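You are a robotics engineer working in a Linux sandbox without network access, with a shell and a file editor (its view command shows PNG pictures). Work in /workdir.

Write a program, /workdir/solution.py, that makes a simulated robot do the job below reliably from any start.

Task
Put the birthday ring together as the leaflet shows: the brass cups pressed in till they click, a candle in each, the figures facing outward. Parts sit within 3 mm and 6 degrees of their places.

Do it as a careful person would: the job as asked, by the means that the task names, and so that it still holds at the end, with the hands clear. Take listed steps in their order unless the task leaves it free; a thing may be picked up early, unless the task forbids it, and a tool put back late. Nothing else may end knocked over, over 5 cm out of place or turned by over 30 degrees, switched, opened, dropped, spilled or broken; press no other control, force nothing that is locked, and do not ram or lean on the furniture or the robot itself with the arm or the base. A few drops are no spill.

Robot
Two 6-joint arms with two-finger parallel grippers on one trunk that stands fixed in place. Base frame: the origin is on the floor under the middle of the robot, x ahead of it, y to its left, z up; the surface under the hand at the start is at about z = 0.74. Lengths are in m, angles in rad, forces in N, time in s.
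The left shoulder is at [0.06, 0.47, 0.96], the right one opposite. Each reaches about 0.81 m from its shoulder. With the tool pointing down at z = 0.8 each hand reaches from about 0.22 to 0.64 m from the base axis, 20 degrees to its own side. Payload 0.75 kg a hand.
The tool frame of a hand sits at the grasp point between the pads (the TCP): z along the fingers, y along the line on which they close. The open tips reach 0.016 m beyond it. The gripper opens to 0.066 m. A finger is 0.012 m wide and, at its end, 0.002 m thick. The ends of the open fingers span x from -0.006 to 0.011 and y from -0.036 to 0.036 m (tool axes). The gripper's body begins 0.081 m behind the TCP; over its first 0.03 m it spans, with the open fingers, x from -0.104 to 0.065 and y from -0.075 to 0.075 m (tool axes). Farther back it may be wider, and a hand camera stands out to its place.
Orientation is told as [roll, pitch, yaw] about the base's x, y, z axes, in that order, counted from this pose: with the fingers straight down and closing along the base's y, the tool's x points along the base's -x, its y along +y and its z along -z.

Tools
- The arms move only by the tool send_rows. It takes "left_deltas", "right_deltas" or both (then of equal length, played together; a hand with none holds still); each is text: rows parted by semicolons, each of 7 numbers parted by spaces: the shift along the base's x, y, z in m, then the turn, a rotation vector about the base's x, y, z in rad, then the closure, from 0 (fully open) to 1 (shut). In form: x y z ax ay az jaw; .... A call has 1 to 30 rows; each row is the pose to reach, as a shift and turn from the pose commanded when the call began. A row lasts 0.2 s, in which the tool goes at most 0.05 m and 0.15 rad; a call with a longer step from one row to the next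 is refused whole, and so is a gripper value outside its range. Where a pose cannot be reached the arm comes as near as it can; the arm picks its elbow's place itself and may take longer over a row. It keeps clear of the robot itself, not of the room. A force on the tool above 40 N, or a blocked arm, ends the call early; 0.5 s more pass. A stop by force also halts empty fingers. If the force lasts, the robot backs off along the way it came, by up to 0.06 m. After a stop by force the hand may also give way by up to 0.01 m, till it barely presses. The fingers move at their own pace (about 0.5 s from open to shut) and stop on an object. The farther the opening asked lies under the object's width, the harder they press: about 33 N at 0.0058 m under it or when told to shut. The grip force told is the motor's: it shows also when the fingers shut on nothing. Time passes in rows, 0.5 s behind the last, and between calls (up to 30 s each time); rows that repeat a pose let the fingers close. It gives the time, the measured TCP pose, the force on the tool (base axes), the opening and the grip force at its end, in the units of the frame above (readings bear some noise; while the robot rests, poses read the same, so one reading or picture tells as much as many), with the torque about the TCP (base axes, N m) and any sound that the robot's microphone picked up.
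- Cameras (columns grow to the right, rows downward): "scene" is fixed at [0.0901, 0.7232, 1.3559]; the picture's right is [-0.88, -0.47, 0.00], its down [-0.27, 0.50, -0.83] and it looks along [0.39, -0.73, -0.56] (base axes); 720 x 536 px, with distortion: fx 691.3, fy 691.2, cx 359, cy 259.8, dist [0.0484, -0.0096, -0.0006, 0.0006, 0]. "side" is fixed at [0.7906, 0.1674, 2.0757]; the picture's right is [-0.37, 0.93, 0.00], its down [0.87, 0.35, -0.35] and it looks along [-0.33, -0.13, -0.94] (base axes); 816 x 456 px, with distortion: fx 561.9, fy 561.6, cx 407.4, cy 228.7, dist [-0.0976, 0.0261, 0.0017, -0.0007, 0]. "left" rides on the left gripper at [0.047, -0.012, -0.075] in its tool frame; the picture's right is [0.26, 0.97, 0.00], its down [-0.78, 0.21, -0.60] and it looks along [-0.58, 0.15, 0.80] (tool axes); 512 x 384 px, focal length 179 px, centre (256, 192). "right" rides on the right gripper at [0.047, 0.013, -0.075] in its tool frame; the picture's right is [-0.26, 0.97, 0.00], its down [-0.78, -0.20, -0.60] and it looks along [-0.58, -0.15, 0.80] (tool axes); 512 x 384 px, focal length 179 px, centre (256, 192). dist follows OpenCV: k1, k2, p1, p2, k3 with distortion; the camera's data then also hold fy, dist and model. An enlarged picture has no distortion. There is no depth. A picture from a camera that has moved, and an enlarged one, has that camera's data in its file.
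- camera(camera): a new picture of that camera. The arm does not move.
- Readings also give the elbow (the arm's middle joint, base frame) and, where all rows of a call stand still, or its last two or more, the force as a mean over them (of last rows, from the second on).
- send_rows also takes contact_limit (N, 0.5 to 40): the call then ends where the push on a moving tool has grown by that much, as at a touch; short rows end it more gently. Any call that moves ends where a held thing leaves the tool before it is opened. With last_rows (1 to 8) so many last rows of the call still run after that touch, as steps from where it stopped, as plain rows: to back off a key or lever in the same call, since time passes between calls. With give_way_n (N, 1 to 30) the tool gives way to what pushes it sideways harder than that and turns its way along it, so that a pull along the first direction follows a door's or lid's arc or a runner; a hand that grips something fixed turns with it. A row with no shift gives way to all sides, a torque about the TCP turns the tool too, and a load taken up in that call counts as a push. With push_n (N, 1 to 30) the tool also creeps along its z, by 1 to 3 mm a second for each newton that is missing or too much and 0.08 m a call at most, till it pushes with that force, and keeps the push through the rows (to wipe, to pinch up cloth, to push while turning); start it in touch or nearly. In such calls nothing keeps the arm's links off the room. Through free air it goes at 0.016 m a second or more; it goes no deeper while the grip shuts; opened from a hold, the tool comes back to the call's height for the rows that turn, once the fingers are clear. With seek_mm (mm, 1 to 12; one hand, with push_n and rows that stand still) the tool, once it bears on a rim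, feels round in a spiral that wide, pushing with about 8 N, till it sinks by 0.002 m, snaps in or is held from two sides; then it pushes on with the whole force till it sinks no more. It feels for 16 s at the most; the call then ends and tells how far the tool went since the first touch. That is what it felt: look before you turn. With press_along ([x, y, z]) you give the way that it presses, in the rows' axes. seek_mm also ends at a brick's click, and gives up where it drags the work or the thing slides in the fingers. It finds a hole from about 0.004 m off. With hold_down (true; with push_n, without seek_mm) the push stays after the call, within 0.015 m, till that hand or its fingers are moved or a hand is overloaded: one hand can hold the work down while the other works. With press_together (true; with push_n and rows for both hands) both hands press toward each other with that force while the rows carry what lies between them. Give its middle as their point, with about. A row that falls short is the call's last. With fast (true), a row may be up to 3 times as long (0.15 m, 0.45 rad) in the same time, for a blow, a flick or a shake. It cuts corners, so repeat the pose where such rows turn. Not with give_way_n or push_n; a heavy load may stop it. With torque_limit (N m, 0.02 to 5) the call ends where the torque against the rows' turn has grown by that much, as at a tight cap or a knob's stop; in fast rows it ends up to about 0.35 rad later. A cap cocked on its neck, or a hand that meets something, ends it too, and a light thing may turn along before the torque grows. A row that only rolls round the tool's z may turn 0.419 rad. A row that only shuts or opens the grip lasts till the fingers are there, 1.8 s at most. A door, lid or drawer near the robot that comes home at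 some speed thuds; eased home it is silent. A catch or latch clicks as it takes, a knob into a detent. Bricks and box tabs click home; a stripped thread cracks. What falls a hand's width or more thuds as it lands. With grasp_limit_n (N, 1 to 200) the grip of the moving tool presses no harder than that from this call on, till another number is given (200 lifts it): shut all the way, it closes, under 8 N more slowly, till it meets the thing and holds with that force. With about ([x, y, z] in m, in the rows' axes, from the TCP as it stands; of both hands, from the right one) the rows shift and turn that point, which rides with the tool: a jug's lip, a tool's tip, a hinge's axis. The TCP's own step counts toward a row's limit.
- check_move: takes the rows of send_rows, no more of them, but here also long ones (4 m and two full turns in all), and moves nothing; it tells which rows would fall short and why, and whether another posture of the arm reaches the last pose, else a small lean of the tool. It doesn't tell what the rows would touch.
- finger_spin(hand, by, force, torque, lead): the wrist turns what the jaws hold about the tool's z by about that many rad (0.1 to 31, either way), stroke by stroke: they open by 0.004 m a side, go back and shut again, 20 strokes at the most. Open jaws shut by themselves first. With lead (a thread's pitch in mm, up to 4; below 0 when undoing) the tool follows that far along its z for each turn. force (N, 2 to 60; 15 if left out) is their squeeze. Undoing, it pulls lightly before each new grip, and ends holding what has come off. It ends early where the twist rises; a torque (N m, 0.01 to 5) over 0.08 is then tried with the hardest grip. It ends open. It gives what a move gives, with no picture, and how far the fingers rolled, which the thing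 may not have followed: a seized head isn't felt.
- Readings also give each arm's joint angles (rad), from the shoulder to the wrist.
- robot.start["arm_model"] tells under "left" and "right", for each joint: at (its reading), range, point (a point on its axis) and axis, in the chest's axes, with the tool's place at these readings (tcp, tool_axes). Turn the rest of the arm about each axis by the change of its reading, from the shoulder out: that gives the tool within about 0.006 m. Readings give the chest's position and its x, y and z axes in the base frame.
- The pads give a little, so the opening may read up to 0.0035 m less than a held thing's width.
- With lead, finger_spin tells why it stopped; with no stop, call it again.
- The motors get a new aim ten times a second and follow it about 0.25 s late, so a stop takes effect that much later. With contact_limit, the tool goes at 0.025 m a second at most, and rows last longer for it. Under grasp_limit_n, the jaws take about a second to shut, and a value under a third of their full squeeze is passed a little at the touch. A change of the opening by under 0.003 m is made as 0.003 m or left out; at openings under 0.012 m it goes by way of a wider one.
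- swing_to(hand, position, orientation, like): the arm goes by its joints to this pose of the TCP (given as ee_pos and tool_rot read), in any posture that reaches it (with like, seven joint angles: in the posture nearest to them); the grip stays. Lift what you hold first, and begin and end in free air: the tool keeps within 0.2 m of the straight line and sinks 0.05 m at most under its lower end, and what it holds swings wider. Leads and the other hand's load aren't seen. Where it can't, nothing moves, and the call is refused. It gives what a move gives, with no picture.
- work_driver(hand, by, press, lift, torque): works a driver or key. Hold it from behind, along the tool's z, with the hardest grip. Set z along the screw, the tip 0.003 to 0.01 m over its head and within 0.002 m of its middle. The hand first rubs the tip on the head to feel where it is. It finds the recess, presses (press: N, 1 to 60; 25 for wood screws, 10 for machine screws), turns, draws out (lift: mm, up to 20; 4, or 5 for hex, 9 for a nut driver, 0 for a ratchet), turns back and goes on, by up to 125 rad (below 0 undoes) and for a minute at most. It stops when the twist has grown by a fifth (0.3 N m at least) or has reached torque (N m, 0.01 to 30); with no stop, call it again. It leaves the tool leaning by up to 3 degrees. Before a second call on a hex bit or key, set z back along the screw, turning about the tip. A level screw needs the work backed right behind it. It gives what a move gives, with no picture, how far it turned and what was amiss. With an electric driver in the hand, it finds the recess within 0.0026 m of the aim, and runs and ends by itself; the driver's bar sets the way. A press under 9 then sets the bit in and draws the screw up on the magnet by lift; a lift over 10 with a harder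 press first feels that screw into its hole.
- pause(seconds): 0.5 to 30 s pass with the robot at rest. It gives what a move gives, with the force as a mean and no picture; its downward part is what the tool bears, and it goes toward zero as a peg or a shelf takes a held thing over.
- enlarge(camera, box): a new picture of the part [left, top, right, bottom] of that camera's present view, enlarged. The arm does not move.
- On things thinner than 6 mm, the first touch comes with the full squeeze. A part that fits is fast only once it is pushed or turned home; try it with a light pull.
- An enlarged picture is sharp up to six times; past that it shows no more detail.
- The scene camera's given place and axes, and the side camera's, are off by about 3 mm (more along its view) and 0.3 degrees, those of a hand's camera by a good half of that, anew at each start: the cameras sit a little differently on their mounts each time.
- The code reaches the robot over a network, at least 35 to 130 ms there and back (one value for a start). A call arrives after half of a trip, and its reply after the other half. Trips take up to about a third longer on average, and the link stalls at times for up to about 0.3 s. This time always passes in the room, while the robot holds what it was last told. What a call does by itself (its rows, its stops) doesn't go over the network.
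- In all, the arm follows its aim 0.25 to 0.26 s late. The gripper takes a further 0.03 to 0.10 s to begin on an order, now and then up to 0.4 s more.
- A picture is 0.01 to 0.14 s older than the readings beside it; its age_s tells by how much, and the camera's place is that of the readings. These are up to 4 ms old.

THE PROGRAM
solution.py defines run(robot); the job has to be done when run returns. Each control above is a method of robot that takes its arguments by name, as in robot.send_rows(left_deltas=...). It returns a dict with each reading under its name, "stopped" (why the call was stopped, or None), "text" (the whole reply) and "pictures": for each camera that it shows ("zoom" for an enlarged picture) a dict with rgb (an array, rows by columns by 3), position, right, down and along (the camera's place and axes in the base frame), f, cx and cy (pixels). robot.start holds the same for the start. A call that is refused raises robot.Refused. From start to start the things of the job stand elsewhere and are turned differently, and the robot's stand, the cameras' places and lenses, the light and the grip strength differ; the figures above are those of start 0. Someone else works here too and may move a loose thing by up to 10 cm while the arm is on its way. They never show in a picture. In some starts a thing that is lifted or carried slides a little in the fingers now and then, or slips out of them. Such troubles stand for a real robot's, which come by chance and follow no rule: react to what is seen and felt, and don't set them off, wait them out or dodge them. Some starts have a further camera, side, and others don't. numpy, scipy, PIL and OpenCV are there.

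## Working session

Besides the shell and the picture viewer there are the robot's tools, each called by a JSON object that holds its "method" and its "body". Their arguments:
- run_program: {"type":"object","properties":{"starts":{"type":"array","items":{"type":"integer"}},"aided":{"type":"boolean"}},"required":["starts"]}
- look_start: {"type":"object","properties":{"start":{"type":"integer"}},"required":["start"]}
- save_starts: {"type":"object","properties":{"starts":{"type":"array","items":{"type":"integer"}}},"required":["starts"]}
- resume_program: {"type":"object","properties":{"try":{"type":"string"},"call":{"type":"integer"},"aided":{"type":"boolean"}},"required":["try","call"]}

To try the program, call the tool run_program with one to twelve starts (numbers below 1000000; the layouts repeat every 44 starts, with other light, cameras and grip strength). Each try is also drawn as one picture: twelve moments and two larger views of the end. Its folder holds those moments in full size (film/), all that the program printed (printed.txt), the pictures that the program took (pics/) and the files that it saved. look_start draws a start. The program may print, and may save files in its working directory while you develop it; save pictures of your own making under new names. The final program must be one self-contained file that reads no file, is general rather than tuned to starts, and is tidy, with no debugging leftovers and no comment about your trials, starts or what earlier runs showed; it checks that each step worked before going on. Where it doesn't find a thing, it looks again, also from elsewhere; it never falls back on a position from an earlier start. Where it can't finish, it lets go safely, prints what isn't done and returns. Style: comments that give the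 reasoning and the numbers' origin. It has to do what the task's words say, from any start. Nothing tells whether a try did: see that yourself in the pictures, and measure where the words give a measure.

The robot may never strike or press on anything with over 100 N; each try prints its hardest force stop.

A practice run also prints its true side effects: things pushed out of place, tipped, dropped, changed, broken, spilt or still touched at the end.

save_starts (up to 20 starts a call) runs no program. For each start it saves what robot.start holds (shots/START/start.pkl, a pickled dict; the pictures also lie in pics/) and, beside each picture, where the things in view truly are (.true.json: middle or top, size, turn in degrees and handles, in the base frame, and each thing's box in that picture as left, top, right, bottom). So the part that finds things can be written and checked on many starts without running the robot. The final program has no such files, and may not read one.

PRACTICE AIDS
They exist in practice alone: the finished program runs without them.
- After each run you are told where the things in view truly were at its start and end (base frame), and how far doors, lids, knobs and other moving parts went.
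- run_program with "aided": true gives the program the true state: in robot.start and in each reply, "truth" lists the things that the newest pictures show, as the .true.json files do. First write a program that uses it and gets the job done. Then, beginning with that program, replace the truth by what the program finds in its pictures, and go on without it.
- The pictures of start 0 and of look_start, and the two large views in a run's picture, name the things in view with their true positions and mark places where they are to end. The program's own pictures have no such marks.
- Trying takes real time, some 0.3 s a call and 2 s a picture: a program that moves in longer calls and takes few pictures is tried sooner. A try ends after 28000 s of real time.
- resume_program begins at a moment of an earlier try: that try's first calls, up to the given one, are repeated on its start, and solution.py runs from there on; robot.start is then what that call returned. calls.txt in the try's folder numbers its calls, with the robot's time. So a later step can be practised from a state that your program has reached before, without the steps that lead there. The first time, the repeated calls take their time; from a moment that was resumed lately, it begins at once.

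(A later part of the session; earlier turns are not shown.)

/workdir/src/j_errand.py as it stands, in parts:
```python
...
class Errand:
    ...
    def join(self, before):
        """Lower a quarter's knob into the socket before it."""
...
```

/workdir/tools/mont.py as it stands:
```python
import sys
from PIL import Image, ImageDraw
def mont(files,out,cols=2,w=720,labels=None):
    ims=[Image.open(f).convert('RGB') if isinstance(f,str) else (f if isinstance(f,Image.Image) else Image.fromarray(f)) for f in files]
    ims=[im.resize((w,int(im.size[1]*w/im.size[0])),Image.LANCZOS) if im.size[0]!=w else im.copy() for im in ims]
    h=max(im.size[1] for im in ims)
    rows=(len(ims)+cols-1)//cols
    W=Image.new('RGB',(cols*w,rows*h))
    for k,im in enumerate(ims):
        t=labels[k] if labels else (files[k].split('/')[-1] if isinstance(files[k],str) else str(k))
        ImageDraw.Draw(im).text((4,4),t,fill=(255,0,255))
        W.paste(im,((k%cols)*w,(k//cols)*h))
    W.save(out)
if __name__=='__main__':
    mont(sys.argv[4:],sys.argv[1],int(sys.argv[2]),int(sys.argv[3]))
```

View /workdir/runs/066_start708/film.png

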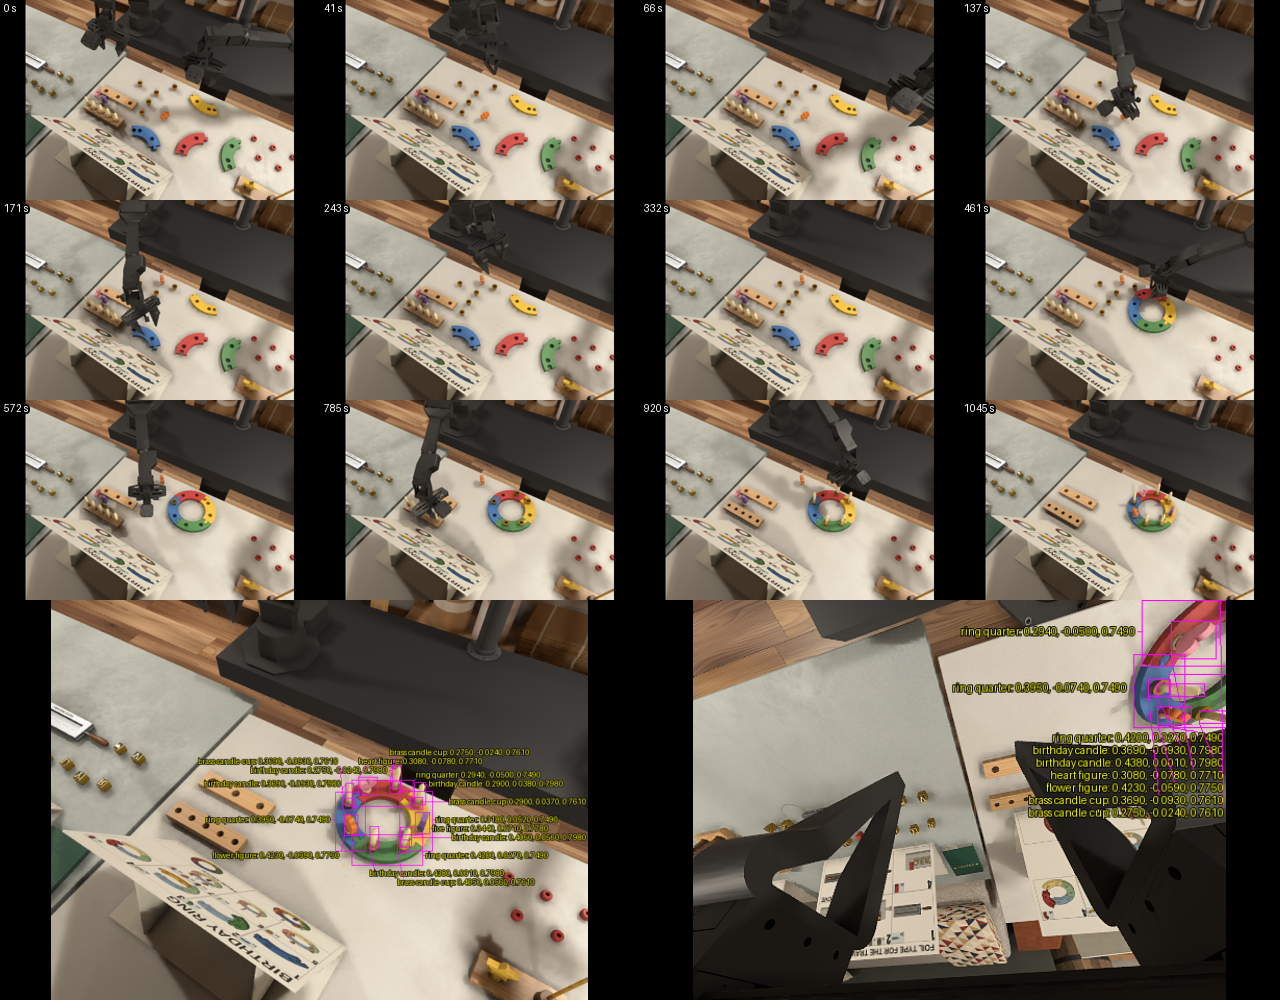

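{"method": "run_program", "body": {"starts": [721,722,723,724,725,726,727,729,730,731,732,734]}}

```text
start 721: the program ran to its end; ended at 915 s after 621 calls; force stops 0; side effects: none; picture: runs/067_start721/film.png
truly, at the start (base frame, m): ring quarter middle [0.444, -0.009, 0.749], turned -93.0 degrees; ring quarter middle [0.575, 0.181, 0.749], turned -84.0 degrees; ring quarter middle [0.295, 0.037, 0.749], turned 165.0 degrees; ring quarter middle [0.32, 0.17, 0.749], turned -154.0 degrees; birthday candle middle [0.533, -0.215, 0.785], turned 177.0 degrees; birthday candle middle [0.531, -0.254, 0.785], turned 177.0 degrees; birthday candle middle [0.528, -0.293, 0.785], turned 177.0 degrees; birthday candle middle [0.526, -0.332, 0.785], turned 177.0 degrees; birthday candle middle [0.524, -0.371, 0.785], turned 177.0 degrees; heart figure middle [0.345, -0.371, 0.764], turned -89.0 degrees; flower figure middle [0.284, -0.094, 0.768], turned -105.0 degrees; five figure middle [0.26, -0.302, 0.771], turned -127.0 degrees; brass candle cup middle [0.284, -0.153, 0.752], turned -51.0 degrees; brass candle cup middle [0.309, -0.3, 0.752], turned 129.0 degrees; brass candle cup middle [0.341, -0.128, 0.752], turned 45.0 degrees; brass candle cup middle [0.304, -0.209, 0.752], turned 75.0 degrees
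truly, at the end (base frame, m): ring quarter middle [0.435, -0.009, 0.749], turned -119.0 degrees; ring quarter middle [0.406, 0.092, 0.749], turned -29.0 degrees; ring quarter middle [0.306, 0.065, 0.749], turned 61.0 degrees; ring quarter middle [0.334, -0.037, 0.749], turned 150.0 degrees; birthday candle middle [0.421, -0.038, 0.798], turned -55.0 degrees; birthday candle middle [0.435, 0.079, 0.798], turned -72.0 degrees; birthday candle middle [0.38, 0.11, 0.798], turned -55.0 degrees; birthday candle middle [0.288, 0.039, 0.798], turned -28.0 degrees; birthday candle middle [0.305, -0.023, 0.798], turned -144.0 degrees; heart figure middle [0.36, -0.055, 0.771], turned 173.0 degrees; flower figure middle [0.452, 0.017, 0.775], turned -95.0 degrees; five figure middle [0.319, 0.093, 0.778], turned -143.0 degrees; brass candle cup middle [0.38, 0.11, 0.761], turned 90.0 degrees; brass candle cup middle [0.305, -0.023, 0.761], turned -137.0 degrees; brass candle cup middle [0.421, -0.038, 0.761], turned -15.0 degrees; brass candle cup middle [0.288, 0.038, 0.761], turned 99.0 degrees
Looking again, since the blue quarter is not where it was.

start 722: the program ran to its end; ended at 1209 s after 789 calls; force stops 0; side effects: none; picture: runs/067_start722/film.png
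truly, at the start (base frame, m): ring quarter middle [0.513, 0.106, 0.749], turned 61.0 degrees; ring quarter middle [0.594, 0.302, 0.749], turned -113.0 degrees; ring quarter middle [0.338, 0.322, 0.749], turned 52.0 degrees; ring quarter middle [0.472, 0.351, 0.749], turned -79.0 degrees; birthday candle middle [0.61, -0.07, 0.785], turned 174.0 degrees; birthday candle middle [0.606, -0.108, 0.785], turned 174.0 degrees; birthday candle middle [0.602, -0.147, 0.785], turned 174.0 degrees; birthday candle middle [0.598, -0.186, 0.785], turned 174.0 degrees; birthday candle middle [0.594, -0.225, 0.785], turned 174.0 degrees; heart figure middle [0.351, -0.135, 0.764], turned 25.0 degrees; flower figure middle [0.398, -0.199, 0.768], turned -110.0 degrees; five figure middle [0.69, -0.186, 0.771], turned -177.0 degrees; brass candle cup middle [0.347, 0.127, 0.752], turned 90.0 degrees; brass candle cup middle [0.406, 0.06, 0.752], turned 162.0 degrees; brass candle cup middle [0.465, 0.238, 0.752], turned 53.0 degrees; brass candle cup middle [0.444, -0.119, 0.752], turned 95.0 degrees
truly, at the end (base frame, m): ring quarter middle [0.326, 0.041, 0.749], turned 91.0 degrees; ring quarter middle [0.402, -0.031, 0.749], turned -179.0 degrees; ring quarter middle [0.474, 0.044, 0.749], turned -89.0 degrees; ring quarter middle [0.398, 0.116, 0.749], turned 2.0 degrees; birthday candle middle [0.323, 0.072, 0.798], turned -70.0 degrees; birthday candle middle [0.371, -0.034, 0.798], turned -44.0 degrees; birthday candle middle [0.433, -0.033, 0.798], turned -52.0 degrees; birthday candle middle [0.475, 0.076, 0.798], turned -115.0 degrees; birthday candle middle [0.43, 0.119, 0.798], turned -133.0 degrees; heart figure middle [0.367, 0.118, 0.771], turned 24.0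 degrees; flower figure middle [0.324, 0.009, 0.775], turned -66.0 degrees; five figure middle [0.477, 0.012, 0.778], turned 71.0 degrees; brass candle cup middle [0.475, 0.076, 0.761], turned 96.0 degrees; brass candle cup middle [0.323, 0.072, 0.761], turned 137.0 degrees; brass candle cup middle [0.43, 0.119, 0.761], turned 45.0 degrees; brass candle cup middle [0.37, -0.034, 0.761], turned 111.0 degrees
Looking again, since the candle cannot be made out in the fingers.

start 723: the program ran to its end; ended at 1094 s after 740 calls; force stops 0; side effects: none; picture: runs/067_start723/film.png
truly, at the start (base frame, m): ring quarter middle [0.459, 0.035, 0.749], turned 72.0 degrees; ring quarter middle [0.506, 0.257, 0.749], turned -98.0 degrees; ring quarter middle [0.236, 0.322, 0.749], turned 90.0 degrees; ring quarter middle [0.367, 0.211, 0.749], turned 77.0 degrees; birthday candle middle [0.51, -0.098, 0.785], turned -174.0 degrees; birthday candle middle [0.514, -0.137, 0.785], turned -174.0 degrees; birthday candle middle [0.519, -0.176, 0.785], turned -174.0 degrees; birthday candle middle [0.523, -0.214, 0.785], turned -174.0 degrees; birthday candle middle [0.527, -0.253, 0.785], turned -174.0 degrees; heart figure middle [0.304, -0.157, 0.764], turned -22.0 degrees; flower figure middle [0.226, 0.113, 0.768], turned 63.0 degrees; five figure middle [0.255, -0.221, 0.771], turned -162.0 degrees; brass candle cup middle [0.365, 0.081, 0.752], turned -60.0 degrees; brass candle cup middle [0.263, 0.037, 0.752], turned 100.0 degrees; brass candle cup middle [0.266, -0.081, 0.752], turned -90.0 degrees; brass candle cup middle [0.35, -0.088, 0.752], turned 82.0 degrees
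truly, at the end (base frame, m): ring quarter middle [0.342, 0.055, 0.749], turned -29.0 degrees; ring quarter middle [0.241, 0.026, 0.749], turned 60.0 degrees; ring quarter middle [0.269, -0.074, 0.749], turned 151.0 degrees; ring quarter middle [0.37, -0.046, 0.749], turned -120.0 degrees; birthday candle middle [0.371, 0.041, 0.798], turned 155.0 degrees; birthday candle middle [0.255, 0.055, 0.798], turned 163.0 degrees; birthday candle middle [0.223, 0.0, 0.798], turned 102.0 degrees; birthday candle middle [0.295, -0.092, 0.798], turned 163.0 degrees; birthday candle middle [0.357, -0.075, 0.798], turned -149.0 degrees; heart figure middle [0.388, -0.02, 0.771], turned 83.0 degrees; flower figure middle [0.316, 0.072, 0.775], turned -7.0 degrees; five figure middle [0.24, -0.062, 0.778], turned -52.0 degrees; brass candle cup middle [0.255, 0.055, 0.761], turned -69.0 degrees; brass candle cup middle [0.357, -0.075, 0.761], turned -89.0 degrees; brass candle cup middle [0.371, 0.041, 0.761], turned -51.0 degrees; brass candle cup middle [0.295, -0.092, 0.761], turned 91.0 degrees
Looking again, since the red quarter is not where it was.
Looking again, since the five cannot be read.

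start 724: the program ran to its end; ended at 1080 s after 693 calls; force stops 0; side effects: none; picture: runs/067_start724/film.png
truly, at the start (base frame, m): ring quarter middle [0.465, 0.082, 0.749], turned 21.0 degrees; ring quarter middle [0.484, 0.302, 0.749], turned 83.0 degrees; ring quarter middle [0.288, 0.289, 0.749], turned 107.0 degrees; ring quarter middle [0.272, 0.079, 0.749], turned 135.0 degrees; birthday candle middle [0.486, -0.126, 0.785], turned -167.0 degrees; birthday candle middle [0.495, -0.164, 0.785], turned -167.0 degrees; birthday candle middle [0.504, -0.202, 0.785], turned -167.0 degrees; birthday candle middle [0.513, -0.24, 0.785], turned -167.0 degrees; birthday candle middle [0.522, -0.278, 0.785], turned -167.0 degrees; heart figure middle [0.241, -0.204, 0.764], turned -58.0 degrees; flower figure middle [0.398, 0.184, 0.768], turned -105.0 degrees; five figure middle [0.543, -0.004, 0.771], turned -156.0 degrees; brass candle cup middle [0.365, -0.201, 0.752], turned 32.0 degrees; brass candle cup middle [0.347, -0.128, 0.752], turned 41.0 degrees; brass candle cup middle [0.507, -0.063, 0.752], turned -178.0 degrees; brass candle cup middle [0.634, -0.197, 0.752], turned -73.0 degrees
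truly, at the end (base frame, m): ring quarter middle [0.377, 0.074, 0.749], turned -64.0 degrees; ring quarter middle [0.279, 0.109, 0.749], turned 26.0 degrees; ring quarter middle [0.244, 0.01, 0.749], turned 115.0 degrees; ring quarter middle [0.343, -0.024, 0.749], turned -154.0 degrees; birthday candle middle [0.393, 0.047, 0.798], turned -90.0 degrees; birthday candle middle [0.306, 0.125, 0.798], turned -60.0 degrees; birthday candle middle [0.25, 0.097, 0.798], turned -26.0 degrees; birthday candle middle [0.255, -0.02, 0.798], turned 153.0 degrees; birthday candle middle [0.315, -0.04, 0.798], turned -116.0 degrees; heart figure middle [0.372, -0.012, 0.771], turned -131.0 degrees; flower figure middle [0.366, 0.104, 0.775], turned -43.0 degrees; five figure middle [0.229, 0.038, 0.778], turned -87.0 degrees; brass candle cup middle [0.255, -0.02, 0.761], turned 80.0 degrees; brass candle cup middle [0.306, 0.125, 0.761], turned -80.0 degrees; brass candle cup middle [0.249, 0.097, 0.761], turned -153.0 degrees; brass candle cup middle [0.315, -0.04, 0.761], turned 18.0 degrees
Looking again, since the green quarter is not where it was.

start 725: the program ran to its end; ended at 949 s after 603 calls; force stops 0; side effects: none; picture: runs/067_start725/film.png
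truly, at the start (base frame, m): ring quarter middle [0.494, -0.05, 0.749], turned -72.0 degrees; ring quarter middle [0.656, 0.22, 0.749], turned -21.0 degrees; ring quarter middle [0.39, 0.196, 0.749], turned -81.0 degrees; ring quarter middle [0.501, 0.205, 0.749], turned -87.0 degrees; birthday candle middle [0.637, -0.206, 0.785], turned 177.0 degrees; birthday candle middle [0.635, -0.245, 0.785], turned 177.0 degrees; birthday candle middle [0.633, -0.284, 0.785], turned 177.0 degrees; birthday candle middle [0.631, -0.323, 0.785], turned 177.0 degrees; birthday candle middle [0.629, -0.362, 0.785], turned 177.0 degrees; heart figure middle [0.454, -0.17, 0.764], turned 19.0 degrees; flower figure middle [0.568, -0.182, 0.768], turned 30.0 degrees; five figure middle [0.389, -0.001, 0.771], turned -90.0 degrees; brass candle cup middle [0.335, -0.094, 0.752], turned 79.0 degrees; brass candle cup middle [0.404, -0.287, 0.752], turned 65.0 degrees; brass candle cup middle [0.456, -0.275, 0.752], turned -141.0 degrees; brass candle cup middle [0.35, -0.254, 0.752], turned -171.0 degrees
truly, at the end (base frame, m): ring quarter middle [0.442, -0.039, 0.749], turned -151.0 degrees; ring quarter middle [0.471, 0.061, 0.749], turned -61.0 degrees; ring quarter middle [0.371, 0.09, 0.749], turned 29.0 degrees; ring quarter middle [0.342, -0.01, 0.749], turned 119.0 degrees; birthday candle middle [0.416, -0.057, 0.798], turned -42.0 degrees; birthday candle middle [0.489, 0.035, 0.798], turned -128.0 degrees; birthday candle middle [0.459, 0.09, 0.798], turned -117.0 degrees; birthday candle middle [0.343, 0.077, 0.798], turned -69.0 degrees; birthday candle middle [0.325, 0.016, 0.798], turned -133.0 degrees; heart figure middle [0.355, -0.039, 0.771], turned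 141.0 degrees; flower figure middle [0.471, -0.026, 0.775], turned 52.0 degrees; five figure middle [0.397, 0.108, 0.778], turned -174.0 degrees; brass candle cup middle [0.416, -0.057, 0.761], turned 74.0 degrees; brass candle cup middle [0.342, 0.077, 0.761], turned -79.0 degrees; brass candle cup middle [0.325, 0.016, 0.761], turned -95.0 degrees; brass candle cup middle [0.458, 0.09, 0.761], turned -1.0 degrees

start 726: the program ran to its end; ended at 951 s after 642 calls; force stops 0; side effects: none; picture: runs/067_start726/film.png
truly, at the start (base frame, m): ring quarter middle [0.369, -0.155, 0.749], turned -11.0 degrees; ring quarter middle [0.514, 0.031, 0.749], turned 79.0 degrees; ring quarter middle [0.259, 0.079, 0.749], turned -44.0 degrees; ring quarter middle [0.41, 0.151, 0.749], turned 83.0 degrees; birthday candle middle [0.509, -0.265, 0.785], turned -175.0 degrees; birthday candle middle [0.512, -0.304, 0.785], turned -175.0 degrees; birthday candle middle [0.515, -0.342, 0.785], turned -175.0 degrees; birthday candle middle [0.518, -0.381, 0.785], turned -175.0 degrees; birthday candle middle [0.521, -0.42, 0.785], turned -175.0 degrees; heart figure middle [0.255, -0.177, 0.764], turned 169.0 degrees; flower figure middle [0.305, -0.061, 0.768], turned -19.0 degrees; five figure middle [0.336, -0.403, 0.771], turned 76.0 degrees; brass candle cup middle [0.261, -0.284, 0.752], turned -28.0 degrees; brass candle cup middle [0.5, -0.08, 0.752], turned 107.0 degrees; brass candle cup middle [0.224, -0.424, 0.752], turned 113.0 degrees; brass candle cup middle [0.348, -0.353, 0.752], turned -84.0 degrees
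truly, at the end (base frame, m): ring quarter middle [0.251, -0.087, 0.749], turned 120.0 degrees; ring quarter middle [0.352, -0.114, 0.749], turned -150.0 degrees; ring quarter middle [0.379, -0.013, 0.749], turned -60.0 degrees; ring quarter middle [0.277, 0.014, 0.749], turned 30.0 degrees; birthday candle middle [0.232, -0.061, 0.798], turned 162.0 degrees; birthday candle middle [0.326, -0.131, 0.798], turned 152.0 degrees; birthday candle middle [0.38, -0.1, 0.798], turned 145.0 degrees; birthday candle middle [0.365, 0.016, 0.798], turned -47.0 degrees; birthday candle middle [0.303, 0.032, 0.798], turned -111.0 degrees; heart figure middle [0.249, 0.0, 0.771], turned -128.0 degrees; flower figure middle [0.264, -0.116, 0.775], turned 143.0 degrees; five figure middle [0.397, -0.039, 0.778], turned 98.0 degrees; brass candle cup middle [0.232, -0.061, 0.761], turned -1.0 degrees; brass candle cup middle [0.38, -0.1, 0.761], turned -125.0 degrees; brass candle cup middle [0.303, 0.032, 0.761], turned 47.0 degrees; brass candle cup middle [0.365, 0.015, 0.761], turned 134.0 degrees
Looking again, since the yellow quarter is not where it was.

start 727: the program ran to its end; ended at 949 s after 635 calls; force stops 0; side effects: none; picture: runs/067_start727/film.png
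truly, at the start (base frame, m): ring quarter middle [0.453, 0.037, 0.749], turned 61.0 degrees; ring quarter middle [0.548, 0.34, 0.749], turned -166.0 degrees; ring quarter middle [0.257, 0.24, 0.749], turned -51.0 degrees; ring quarter middle [0.391, 0.236, 0.749], turned -97.0 degrees; birthday candle middle [0.525, -0.111, 0.785], turned 176.0 degrees; birthday candle middle [0.522, -0.15, 0.785], turned 176.0 degrees; birthday candle middle [0.519, -0.189, 0.785], turned 176.0 degrees; birthday candle middle [0.516, -0.227, 0.785], turned 176.0 degrees; birthday candle middle [0.513, -0.266, 0.785], turned 176.0 degrees; heart figure middle [0.221, -0.184, 0.764], turned 97.0 degrees; flower figure middle [0.456, -0.105, 0.768], turned 91.0 degrees; five figure middle [0.316, 0.046, 0.771], turned 6.0 degrees; brass candle cup middle [0.296, -0.077, 0.752], turned -90.0 degrees; brass candle cup middle [0.343, -0.236, 0.752], turned -109.0 degrees; brass candle cup middle [0.303, -0.157, 0.752], turned 178.0 degrees; brass candle cup middle [0.647, -0.209, 0.752], turned 101.0 degrees
truly, at the end (base frame, m): ring quarter middle [0.343, -0.048, 0.749], turned -179.0 degrees; ring quarter middle [0.415, 0.027, 0.749], turned -89.0 degrees; ring quarter middle [0.34, 0.099, 0.749], turned 1.0 degrees; ring quarter middle [0.268, 0.024, 0.749], turned 91.0 degrees; birthday candle middle [0.311, -0.051, 0.798], turned 157.0 degrees; birthday candle middle [0.418, -0.004, 0.798], turned 138.0 degrees; birthday candle middle [0.418, 0.059, 0.798], turned -67.0 degrees; birthday candle middle [0.309, 0.101, 0.798], turned -55.0 degrees; birthday candle middle [0.265, 0.056, 0.798], turned -148.0 degrees; heart figure middle [0.266, -0.007, 0.771], turned -67.0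 degrees; flower figure middle [0.374, -0.05, 0.775], turned 24.0 degrees; five figure middle [0.372, 0.102, 0.778], turned 158.0 degrees; brass candle cup middle [0.311, -0.051, 0.761], turned -102.0 degrees; brass candle cup middle [0.309, 0.101, 0.761], turned 95.0 degrees; brass candle cup middle [0.418, -0.004, 0.761], turned 167.0 degrees; brass candle cup middle [0.265, 0.056, 0.761], turned 174.0 degrees

start 729: the program ran to its end; ended at 927 s after 618 calls; force stops 0; side effects: none; picture: runs/067_start729/film.png
truly, at the start (base frame, m): ring quarter middle [0.457, -0.011, 0.749], turned -86.0 degrees; ring quarter middle [0.505, 0.164, 0.749], turned -83.0 degrees; ring quarter middle [0.303, -0.031, 0.749], turned 86.0 degrees; ring quarter middle [0.332, 0.19, 0.749], turned 163.0 degrees; birthday candle middle [0.546, -0.216, 0.785], turned 172.0 degrees; birthday candle middle [0.541, -0.254, 0.785], turned 172.0 degrees; birthday candle middle [0.535, -0.293, 0.785], turned 172.0 degrees; birthday candle middle [0.53, -0.332, 0.785], turned 172.0 degrees; birthday candle middle [0.524, -0.37, 0.785], turned 172.0 degrees; heart figure middle [0.392, -0.141, 0.764], turned 13.0 degrees; flower figure middle [0.668, -0.377, 0.768], turned 128.0 degrees; five figure middle [0.358, -0.341, 0.771], turned -108.0 degrees; brass candle cup middle [0.525, -0.008, 0.752], turned 75.0 degrees; brass candle cup middle [0.338, -0.216, 0.752], turned -100.0 degrees; brass candle cup middle [0.289, -0.348, 0.752], turned -158.0 degrees; brass candle cup middle [0.241, -0.309, 0.752], turned -80.0 degrees
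truly, at the end (base frame, m): ring quarter middle [0.415, -0.052, 0.749], turned -119.0 degrees; ring quarter middle [0.387, 0.048, 0.749], turned -29.0 degrees; ring quarter middle [0.286, 0.021, 0.749], turned 61.0 degrees; ring quarter middle [0.315, -0.08, 0.749], turned 151.0 degrees; birthday candle middle [0.402, -0.08, 0.798], turned 150.0 degrees; birthday candle middle [0.416, 0.035, 0.798], turned -91.0 degrees; birthday candle middle [0.361, 0.066, 0.798], turned -68.0 degrees; birthday candle middle [0.269, -0.006, 0.798], turned 152.0 degrees; birthday candle middle [0.286, -0.067, 0.798], turned -134.0 degrees; heart figure middle [0.341, -0.098, 0.771], turned 173.0 degrees; flower figure middle [0.433, -0.026, 0.775], turned 83.0 degrees; five figure middle [0.299, 0.049, 0.778], turned -141.0 degrees; brass candle cup middle [0.416, 0.035, 0.761], turned 71.0 degrees; brass candle cup middle [0.361, 0.066, 0.761], turned 83.0 degrees; brass candle cup middle [0.286, -0.067, 0.761], turned -107.0 degrees; brass candle cup middle [0.269, -0.006, 0.761], turned 18.0 degrees
Looking again, since the green quarter is not where it was.

start 730: the program ran to its end; ended at 998 s after 699 calls; force stops 0; side effects: none; picture: runs/067_start730/film.png
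truly, at the start (base frame, m): ring quarter middle [0.392, 0.115, 0.749], turned 2.0 degrees; ring quarter middle [0.554, 0.265, 0.749], turned -99.0 degrees; ring quarter middle [0.306, 0.281, 0.749], turned -2.0 degrees; ring quarter middle [0.442, 0.257, 0.749], turned -96.0 degrees; birthday candle middle [0.566, -0.077, 0.785], turned -176.0 degrees; birthday candle middle [0.568, -0.116, 0.785], turned -176.0 degrees; birthday candle middle [0.571, -0.155, 0.785], turned -176.0 degrees; birthday candle middle [0.573, -0.194, 0.785], turned -176.0 degrees; birthday candle middle [0.575, -0.233, 0.785], turned -176.0 degrees; heart figure middle [0.4, -0.216, 0.764], turned -114.0 degrees; flower figure middle [0.534, -0.001, 0.768], turned -32.0 degrees; five figure middle [0.433, 0.042, 0.771], turned -21.0 degrees; brass candle cup middle [0.392, -0.061, 0.752], turned 31.0 degrees; brass candle cup middle [0.274, 0.125, 0.752], turned -53.0 degrees; brass candle cup middle [0.366, 0.033, 0.752], turned -106.0 degrees; brass candle cup middle [0.286, -0.132, 0.752], turned 28.0 degrees
truly, at the end (base frame, m): ring quarter middle [0.415, -0.001, 0.749], turned -116.0 degrees; ring quarter middle [0.382, 0.098, 0.749], turned -27.0 degrees; ring quarter middle [0.283, 0.066, 0.749], turned 64.0 degrees; ring quarter middle [0.316, -0.034, 0.749], turned 153.0 degrees; birthday candle middle [0.403, -0.03, 0.798], turned -121.0 degrees; birthday candle middle [0.412, 0.086, 0.798], turned -107.0 degrees; birthday candle middle [0.355, 0.115, 0.798], turned -104.0 degrees; birthday candle middle [0.266, 0.039, 0.798], turned 164.0 degrees; birthday candle middle [0.287, -0.022, 0.798], turned -138.0 degrees; heart figure middle [0.343, -0.05, 0.771],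 turned 177.0 degrees; flower figure middle [0.432, 0.026, 0.775], turned 86.0 degrees; five figure middle [0.295, 0.095, 0.778], turned -140.0 degrees; brass candle cup middle [0.267, 0.038, 0.761], turned 55.0 degrees; brass candle cup middle [0.411, 0.086, 0.761], turned 3.0 degrees; brass candle cup middle [0.403, -0.031, 0.761], turned -100.0 degrees; brass candle cup middle [0.355, 0.115, 0.761], turned -74.0 degrees

start 731: the program ran to its end; ended at 1062 s after 686 calls; force stops 0; side effects: none; picture: runs/067_start731/film.png
truly, at the start (base frame, m): ring quarter middle [0.534, 0.13, 0.749], turned -71.0 degrees; ring quarter middle [0.523, 0.331, 0.749], turned 72.0 degrees; ring quarter middle [0.262, 0.315, 0.749], turned 107.0 degrees; ring quarter middle [0.406, 0.312, 0.749], turned 84.0 degrees; birthday candle middle [0.561, -0.043, 0.785], turned 179.0 degrees; birthday candle middle [0.56, -0.082, 0.785], turned 179.0 degrees; birthday candle middle [0.56, -0.121, 0.785], turned 179.0 degrees; birthday candle middle [0.559, -0.159, 0.785], turned 179.0 degrees; birthday candle middle [0.558, -0.198, 0.785], turned 179.0 degrees; heart figure middle [0.27, 0.021, 0.764], turned -4.0 degrees; flower figure middle [0.423, -0.003, 0.768], turned -27.0 degrees; five figure middle [0.433, 0.147, 0.771], turned -111.0 degrees; brass candle cup middle [0.392, -0.16, 0.752], turned 67.0 degrees; brass candle cup middle [0.402, 0.055, 0.752], turned 83.0 degrees; brass candle cup middle [0.35, -0.003, 0.752], turned -42.0 degrees; brass candle cup middle [0.302, 0.121, 0.752], turned -125.0 degrees
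truly, at the end (base frame, m): ring quarter middle [0.423, 0.01, 0.749], turned -119.0 degrees; ring quarter middle [0.395, 0.11, 0.749], turned -29.0 degrees; ring quarter middle [0.294, 0.082, 0.749], turned 61.0 degrees; ring quarter middle [0.323, -0.018, 0.749], turned 151.0 degrees; birthday candle middle [0.41, -0.018, 0.798], turned 113.0 degrees; birthday candle middle [0.424, 0.097, 0.798], turned -113.0 degrees; birthday candle middle [0.369, 0.128, 0.798], turned -97.0 degrees; birthday candle middle [0.277, 0.056, 0.798], turned 163.0 degrees; birthday candle middle [0.294, -0.005, 0.798], turned -140.0 degrees; heart figure middle [0.349, -0.035, 0.771], turned -6.0 degrees; flower figure middle [0.441, 0.036, 0.775], turned -97.0 degrees; five figure middle [0.308, 0.111, 0.778], turned -141.0 degrees; brass candle cup middle [0.41, -0.019, 0.761], turned -2.0 degrees; brass candle cup middle [0.424, 0.097, 0.761], turned 92.0 degrees; brass candle cup middle [0.277, 0.056, 0.761], turned -44.0 degrees; brass candle cup middle [0.368, 0.128, 0.761], turned -105.0 degrees

start 732: the program ran to its end; ended at 952 s after 642 calls; force stops 0; side effects: none; picture: runs/067_start732/film.png
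truly, at the start (base frame, m): ring quarter middle [0.441, 0.028, 0.749], turned 11.0 degrees; ring quarter middle [0.541, 0.231, 0.749], turned -23.0 degrees; ring quarter middle [0.265, 0.094, 0.749], turned 67.0 degrees; ring quarter middle [0.397, 0.172, 0.749], turned -93.0 degrees; birthday candle middle [0.527, -0.208, 0.785], turned -179.0 degrees; birthday candle middle [0.528, -0.247, 0.785], turned -179.0 degrees; birthday candle middle [0.529, -0.286, 0.785], turned -179.0 degrees; birthday candle middle [0.53, -0.325, 0.785], turned -179.0 degrees; birthday candle middle [0.53, -0.364, 0.785], turned -179.0 degrees; heart figure middle [0.342, -0.272, 0.764], turned 9.0 degrees; flower figure middle [0.275, -0.023, 0.768], turned -76.0 degrees; five figure middle [0.324, -0.025, 0.771], turned 132.0 degrees; brass candle cup middle [0.505, -0.126, 0.752], turned 99.0 degrees; brass candle cup middle [0.501, -0.066, 0.752], turned -166.0 degrees; brass candle cup middle [0.339, -0.108, 0.752], turned -112.0 degrees; brass candle cup middle [0.439, -0.114, 0.752], turned 88.0 degrees
truly, at the end (base frame, m): ring quarter middle [0.279, -0.085, 0.749], turned 150.0 degrees; ring quarter middle [0.38, -0.059, 0.749], turned -121.0 degrees; ring quarter middle [0.354, 0.042, 0.749], turned -31.0 degrees; ring quarter middle [0.253, 0.016, 0.749], turned 60.0 degrees; birthday candle middle [0.25, -0.071, 0.798], turned 158.0 degrees; birthday candle middle [0.366, -0.088, 0.798], turned 143.0 degrees; birthday candle middle [0.398, -0.034, 0.798], turned -53.0 degrees; birthday candle middle [0.328, 0.06, 0.798], turned -55.0 degrees; birthday candle middle [0.267, 0.045, 0.798], turned -130.0 degrees; heart figure middle [0.235, -0.01, 0.771], turned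 82.0 degrees; flower figure middle [0.305, -0.103, 0.775], turned 172.0 degrees; five figure middle [0.383, 0.027, 0.778], turned 126.0 degrees; brass candle cup middle [0.328, 0.06, 0.761], turned 131.0 degrees; brass candle cup middle [0.398, -0.034, 0.761], turned 110.0 degrees; brass candle cup middle [0.267, 0.045, 0.761], turned -102.0 degrees; brass candle cup middle [0.366, -0.088, 0.761], turned 58.0 degrees

start 734: the program ran to its end; ended at 963 s after 618 calls; force stops 0; side effects: none; picture: runs/067_start734/film.png
truly, at the start (base frame, m): ring quarter middle [0.462, -0.106, 0.749], turned 171.0 degrees; ring quarter middle [0.59, 0.159, 0.749], turned -152.0 degrees; ring quarter middle [0.279, 0.15, 0.749], turned 63.0 degrees; ring quarter middle [0.439, 0.098, 0.749], turned -92.0 degrees; birthday candle middle [0.52, -0.266, 0.785], turned 178.0 degrees; birthday candle middle [0.518, -0.305, 0.785], turned 178.0 degrees; birthday candle middle [0.517, -0.344, 0.785], turned 178.0 degrees; birthday candle middle [0.515, -0.383, 0.785], turned 178.0 degrees; birthday candle middle [0.514, -0.422, 0.785], turned 178.0 degrees; heart figure middle [0.252, -0.384, 0.764], turned 88.0 degrees; flower figure middle [0.375, -0.187, 0.768], turned 91.0 degrees; five figure middle [0.321, -0.283, 0.771], turned -101.0 degrees; brass candle cup middle [0.264, -0.227, 0.752], turned -62.0 degrees; brass candle cup middle [0.461, -0.187, 0.752], turned -19.0 degrees; brass candle cup middle [0.239, -0.076, 0.752], turned -90.0 degrees; brass candle cup middle [0.312, -0.179, 0.752], turned 163.0 degrees
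truly, at the end (base frame, m): ring quarter middle [0.298, -0.001, 0.749], turned 60.0 degrees; ring quarter middle [0.327, -0.102, 0.749], turned 151.0 degrees; ring quarter middle [0.427, -0.074, 0.749], turned -120.0 degrees; ring quarter middle [0.399, 0.027, 0.749], turned -29.0 degrees; birthday candle middle [0.312, 0.027, 0.798], turned -27.0 degrees; birthday candle middle [0.298, -0.089, 0.798], turned 156.0 degrees; birthday candle middle [0.353, -0.119, 0.798], turned 154.0 degrees; birthday candle middle [0.445, -0.048, 0.798], turned -54.0 degrees; birthday candle middle [0.428, 0.014, 0.798], turned -160.0 degrees; heart figure middle [0.373, 0.044, 0.771], turned -7.0 degrees; flower figure middle [0.281, -0.028, 0.775], turned 83.0 degrees; five figure middle [0.414, -0.103, 0.778], turned 38.0 degrees; brass candle cup middle [0.445, -0.048, 0.761], turned -149.0 degrees; brass candle cup middle [0.353, -0.119, 0.761], turned -11.0 degrees; brass candle cup middle [0.312, 0.027, 0.761], turned 49.0 degrees; brass candle cup middle [0.298, -0.089, 0.761], turned -177.0 degrees
Looking again, since the cup is not where it was.
```

```bash
cd /workdir; cat > runs/ends067.txt <<'E'
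721:435 -9 -119 406 92 -29 306 65 61 334 -37 150|421 -38 435 79 380 110 288 39 305 -23|360 -55 173 452 17 -95 319 93 -143
722:326 41 91 402 -31 -179 474 44 -89 398 116 2|323 72 371 -34 433 -33 475 76 430 119|367 118 24 324 9 -66 477 12 71
723:342 55 -29 241 26 60 269 -74 151 370 -46 -120|371 41 255 55 223 0 295 -92 357 -75|388 -20 83 316 72 -7 240 -62 -52
724:377 74 -64 279 109 26 244 10 115 343 -24 -154|393 47 306 125 250 97 255 -20 315 -40|372 -12 -131 366 104 -43 229 38 -87
725:442 -39 -151 471 61 -61 371 90 29 342 -10 119|416 -57 489 35 459 90 343 77 325 16|355 -39 141 471 -26 52 397 108 -174
726:251 -87 120 352 -114 -150 379 -13 -60 277 14 30|232 -61 326 -131 380 -100 365 16 303 32|249 0 -128 264 -116 143 397 -39 98
727:343 -48 -179 415 27 -89 340 99 1 268 24 91|311 -51 418 -4 418 59 309 101 265 56|266 -7 -67 374 -50 24 372 102 158
729:415 -52 -119 387 48 -29 286 21 61 315 -80 151|402 -80 416 35 361 66 269 -6 286 -67|341 -98 173 433 -26 83 299 49 -141
730:415 -1 -116 382 98 -27 283 66 64 316 -34 153|403 -30 412 86 355 115 266 39 287 -22|343 -50 177 432 26 86 295 95 -140
731:423 10 -119 395 110 -29 294 82 61 323 -18 151|410 -18 424 97 369 128 277 56 294 -5|349 -35 -6 441 36 -97 308 111 -141
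732:279 -85 150 380 -59 -121 354 42 -31 253 16 60|250 -71 366 -88 398 -34 328 60 267 45|235 -10 82 305 -103 172 383 27 126
734:298 -1 60 327 -102 151 427 -74 -120 399 27 -29|312 27 298 -89 353 -119 445 -48 428 14|373 44 -7 281 -28 83 414 -103 38
E
python3 tools/ends.py runs/ends067.txt; sync; ls runs/067_start722 runs/067_start722/pics | head; ls runs/067_start722/pics | wc -l; grep -n -i "thud\|stopped\|left the" runs/067_start72[23]/calls.txt | head
```

```text
721 against the whole ring: worst 1.8 mm, 1.8 deg; against blue alone: 2.5 mm
722 against the whole ring: worst 1.1 mm, 2.2 deg; against blue alone: 1.4 mm
723 against the whole ring: worst 2.0 mm, 0.5 deg; against blue alone: 2.1 mm
724 against the whole ring: worst 1.6 mm, 1.2 deg; against blue alone: 1.4 mm
725 against the whole ring: worst 1.5 mm, 0.5 deg; against blue alone: 1.4 mm
726 against the whole ring: worst 1.5 mm, 0.5 deg; against blue alone: 1.5 mm
727 against the whole ring: worst 1.5 mm, 0.5 deg; against blue alone: 0.9 mm
729 against the whole ring: worst 1.2 mm, 0.5 deg; against blue alone: 1.5 mm
730 against the whole ring: worst 1.6 mm, 1.0 deg; against blue alone: 1.4 mm
731 against the whole ring: worst 1.1 mm, 0.5 deg; against blue alone: 0.9 mm
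732 against the whole ring: worst 1.3 mm, 1.0 deg; against blue alone: 1.9 mm
734 against the whole ring: worst 1.2 mm, 0.5 deg; against blue alone: 1.6 mm
runs/067_start722:
calls.txt
film
film.png
pics
printed.txt
solution.py

runs/067_start722/pics:
000_left.json
466
```

```bash
cd /workdir; python3 - <<'E'
import re
for s in (722,723):
    L=[l.split() for l in open(f'runs/067_start{s}/calls.txt') if l[0].isdigit()]
    gaps=[(int(b[0]),round(float(b[1])-float(a[1])),b[3]) for a,b in zip(L,L[1:]) if float(b[1])-float(a[1])>9]
    print(s,gaps)
    seq=''.join({'enlarge':'e','send_rows':'.','swing_to':'s','camera':'c'}[l[3]] for l in L)
    print([(m.start()+1,len(m.group())) for m in re.finditer(r'(?:\.+s?\.*ee){3,}',seq)])
E
ls runs/067_start722/pics | sed -n '9,14p;$p'; head -c 600 runs/067_start722/pics/$(ls runs/067_start722/pics | grep json | sed -n 60p)
```

```text
722 [(65, 31, 'swing_to'), (501, 11, 'send_rows'), (563, 22, 'swing_to')]
[(3, 61), (474, 88)]
723 [(65, 31, 'swing_to')]
[(3, 61)]
005_zoom.json
005_zoom.png
006_zoom.json
006_zoom.png
010_zoom.json
010_zoom.png
841_zoom.png
{"position": [0.304, -0.0382, 0.8533], "right": [0.1042, 0.9922, -0.0674], "down": [0.5918, -0.0073, 0.8061], "along": [0.7994, -0.1238, -0.588], "f": 262.9, "cx": 195.7, "cy": 281.0, "age_s": 0.121}
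```

```bash
cd /workdir; python3 - <<'E'
import re,glob
for s,(a,b) in ((722,(452,476)),(723,(575,660))):
    L=[l.split() for l in open(f'runs/067_start{s}/calls.txt') if l[0].isdigit()]
    E=[int(l[0]) for l in L if l[3]=='enlarge']; Z=sorted(glob.glob(f'runs/067_start{s}/pics/*_zoom.png'))
    seq=''.join({'enlarge':'e','send_rows':'.','swing_to':'s','camera':'c'}[l[3]] for l in L)
    print(s,len(E),len(Z),seq[a:b]); print([(c,z[-12:-9]) for c,z in zip(E,Z) if a<c<=b])
E
```

```text
722 229 229 ....es..e...e..e.e..e...
[(457, '500'), (461, '504'), (465, '508'), (468, '511'), (470, '513'), (473, '517')]
723 187 187 s.e....e.e.e........es..es.es.es.es.ee..s..ees.ees..e..s..es...es..e...e.e.e.........
[(578, '625'), (583, '630'), (585, '633'), (587, '635'), (596, '644'), (600, '648'), (603, '651'), (606, '654'), (609, '657'), (612, '660'), (613, '661'), (619, '668'), (620, '669'), (623, '672'), (624, '673'), (628, '677'), (634, '683'), (639, '689'), (643, '693'), (647, '697'), (649, '699'), (651, '701')]
```

```bash
cd /workdir; rm -f /tmp/m.png; A=runs/067_start722/pics; B=runs/067_start723/pics; python3 tools/mont.py /tmp/m.png 4 320 $A/508_zoom.png $A/511_zoom.png $A/513_zoom.png $A/517_zoom.png $B/648_zoom.png $B/651_zoom.png $B/654_zoom.png $B/657_zoom.png
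```

```text
(no output)
```

View /tmp/m.png

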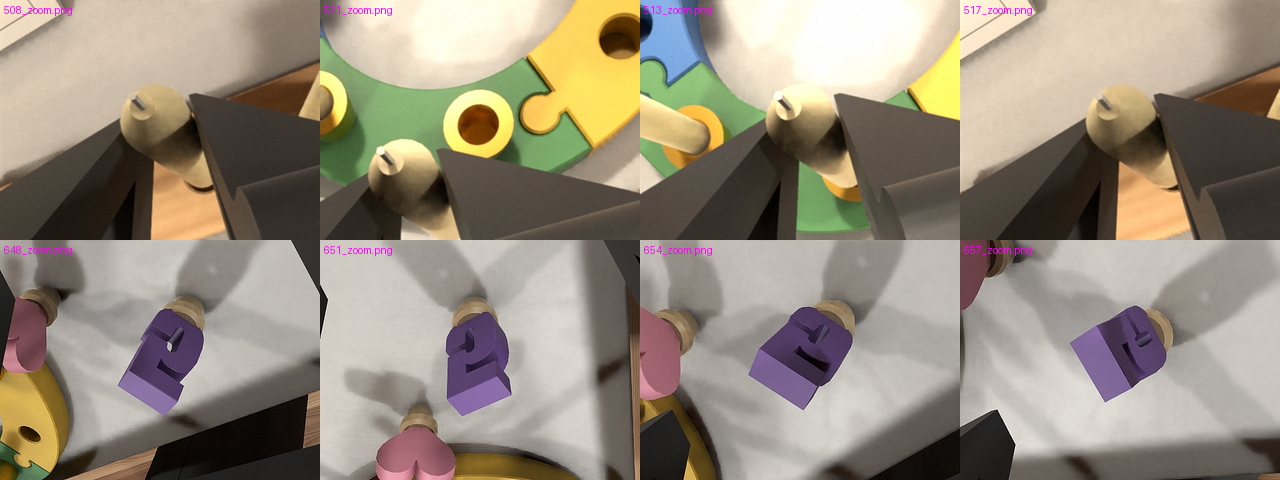

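```bash
cd /workdir; sync
```

```text
(no output)
```

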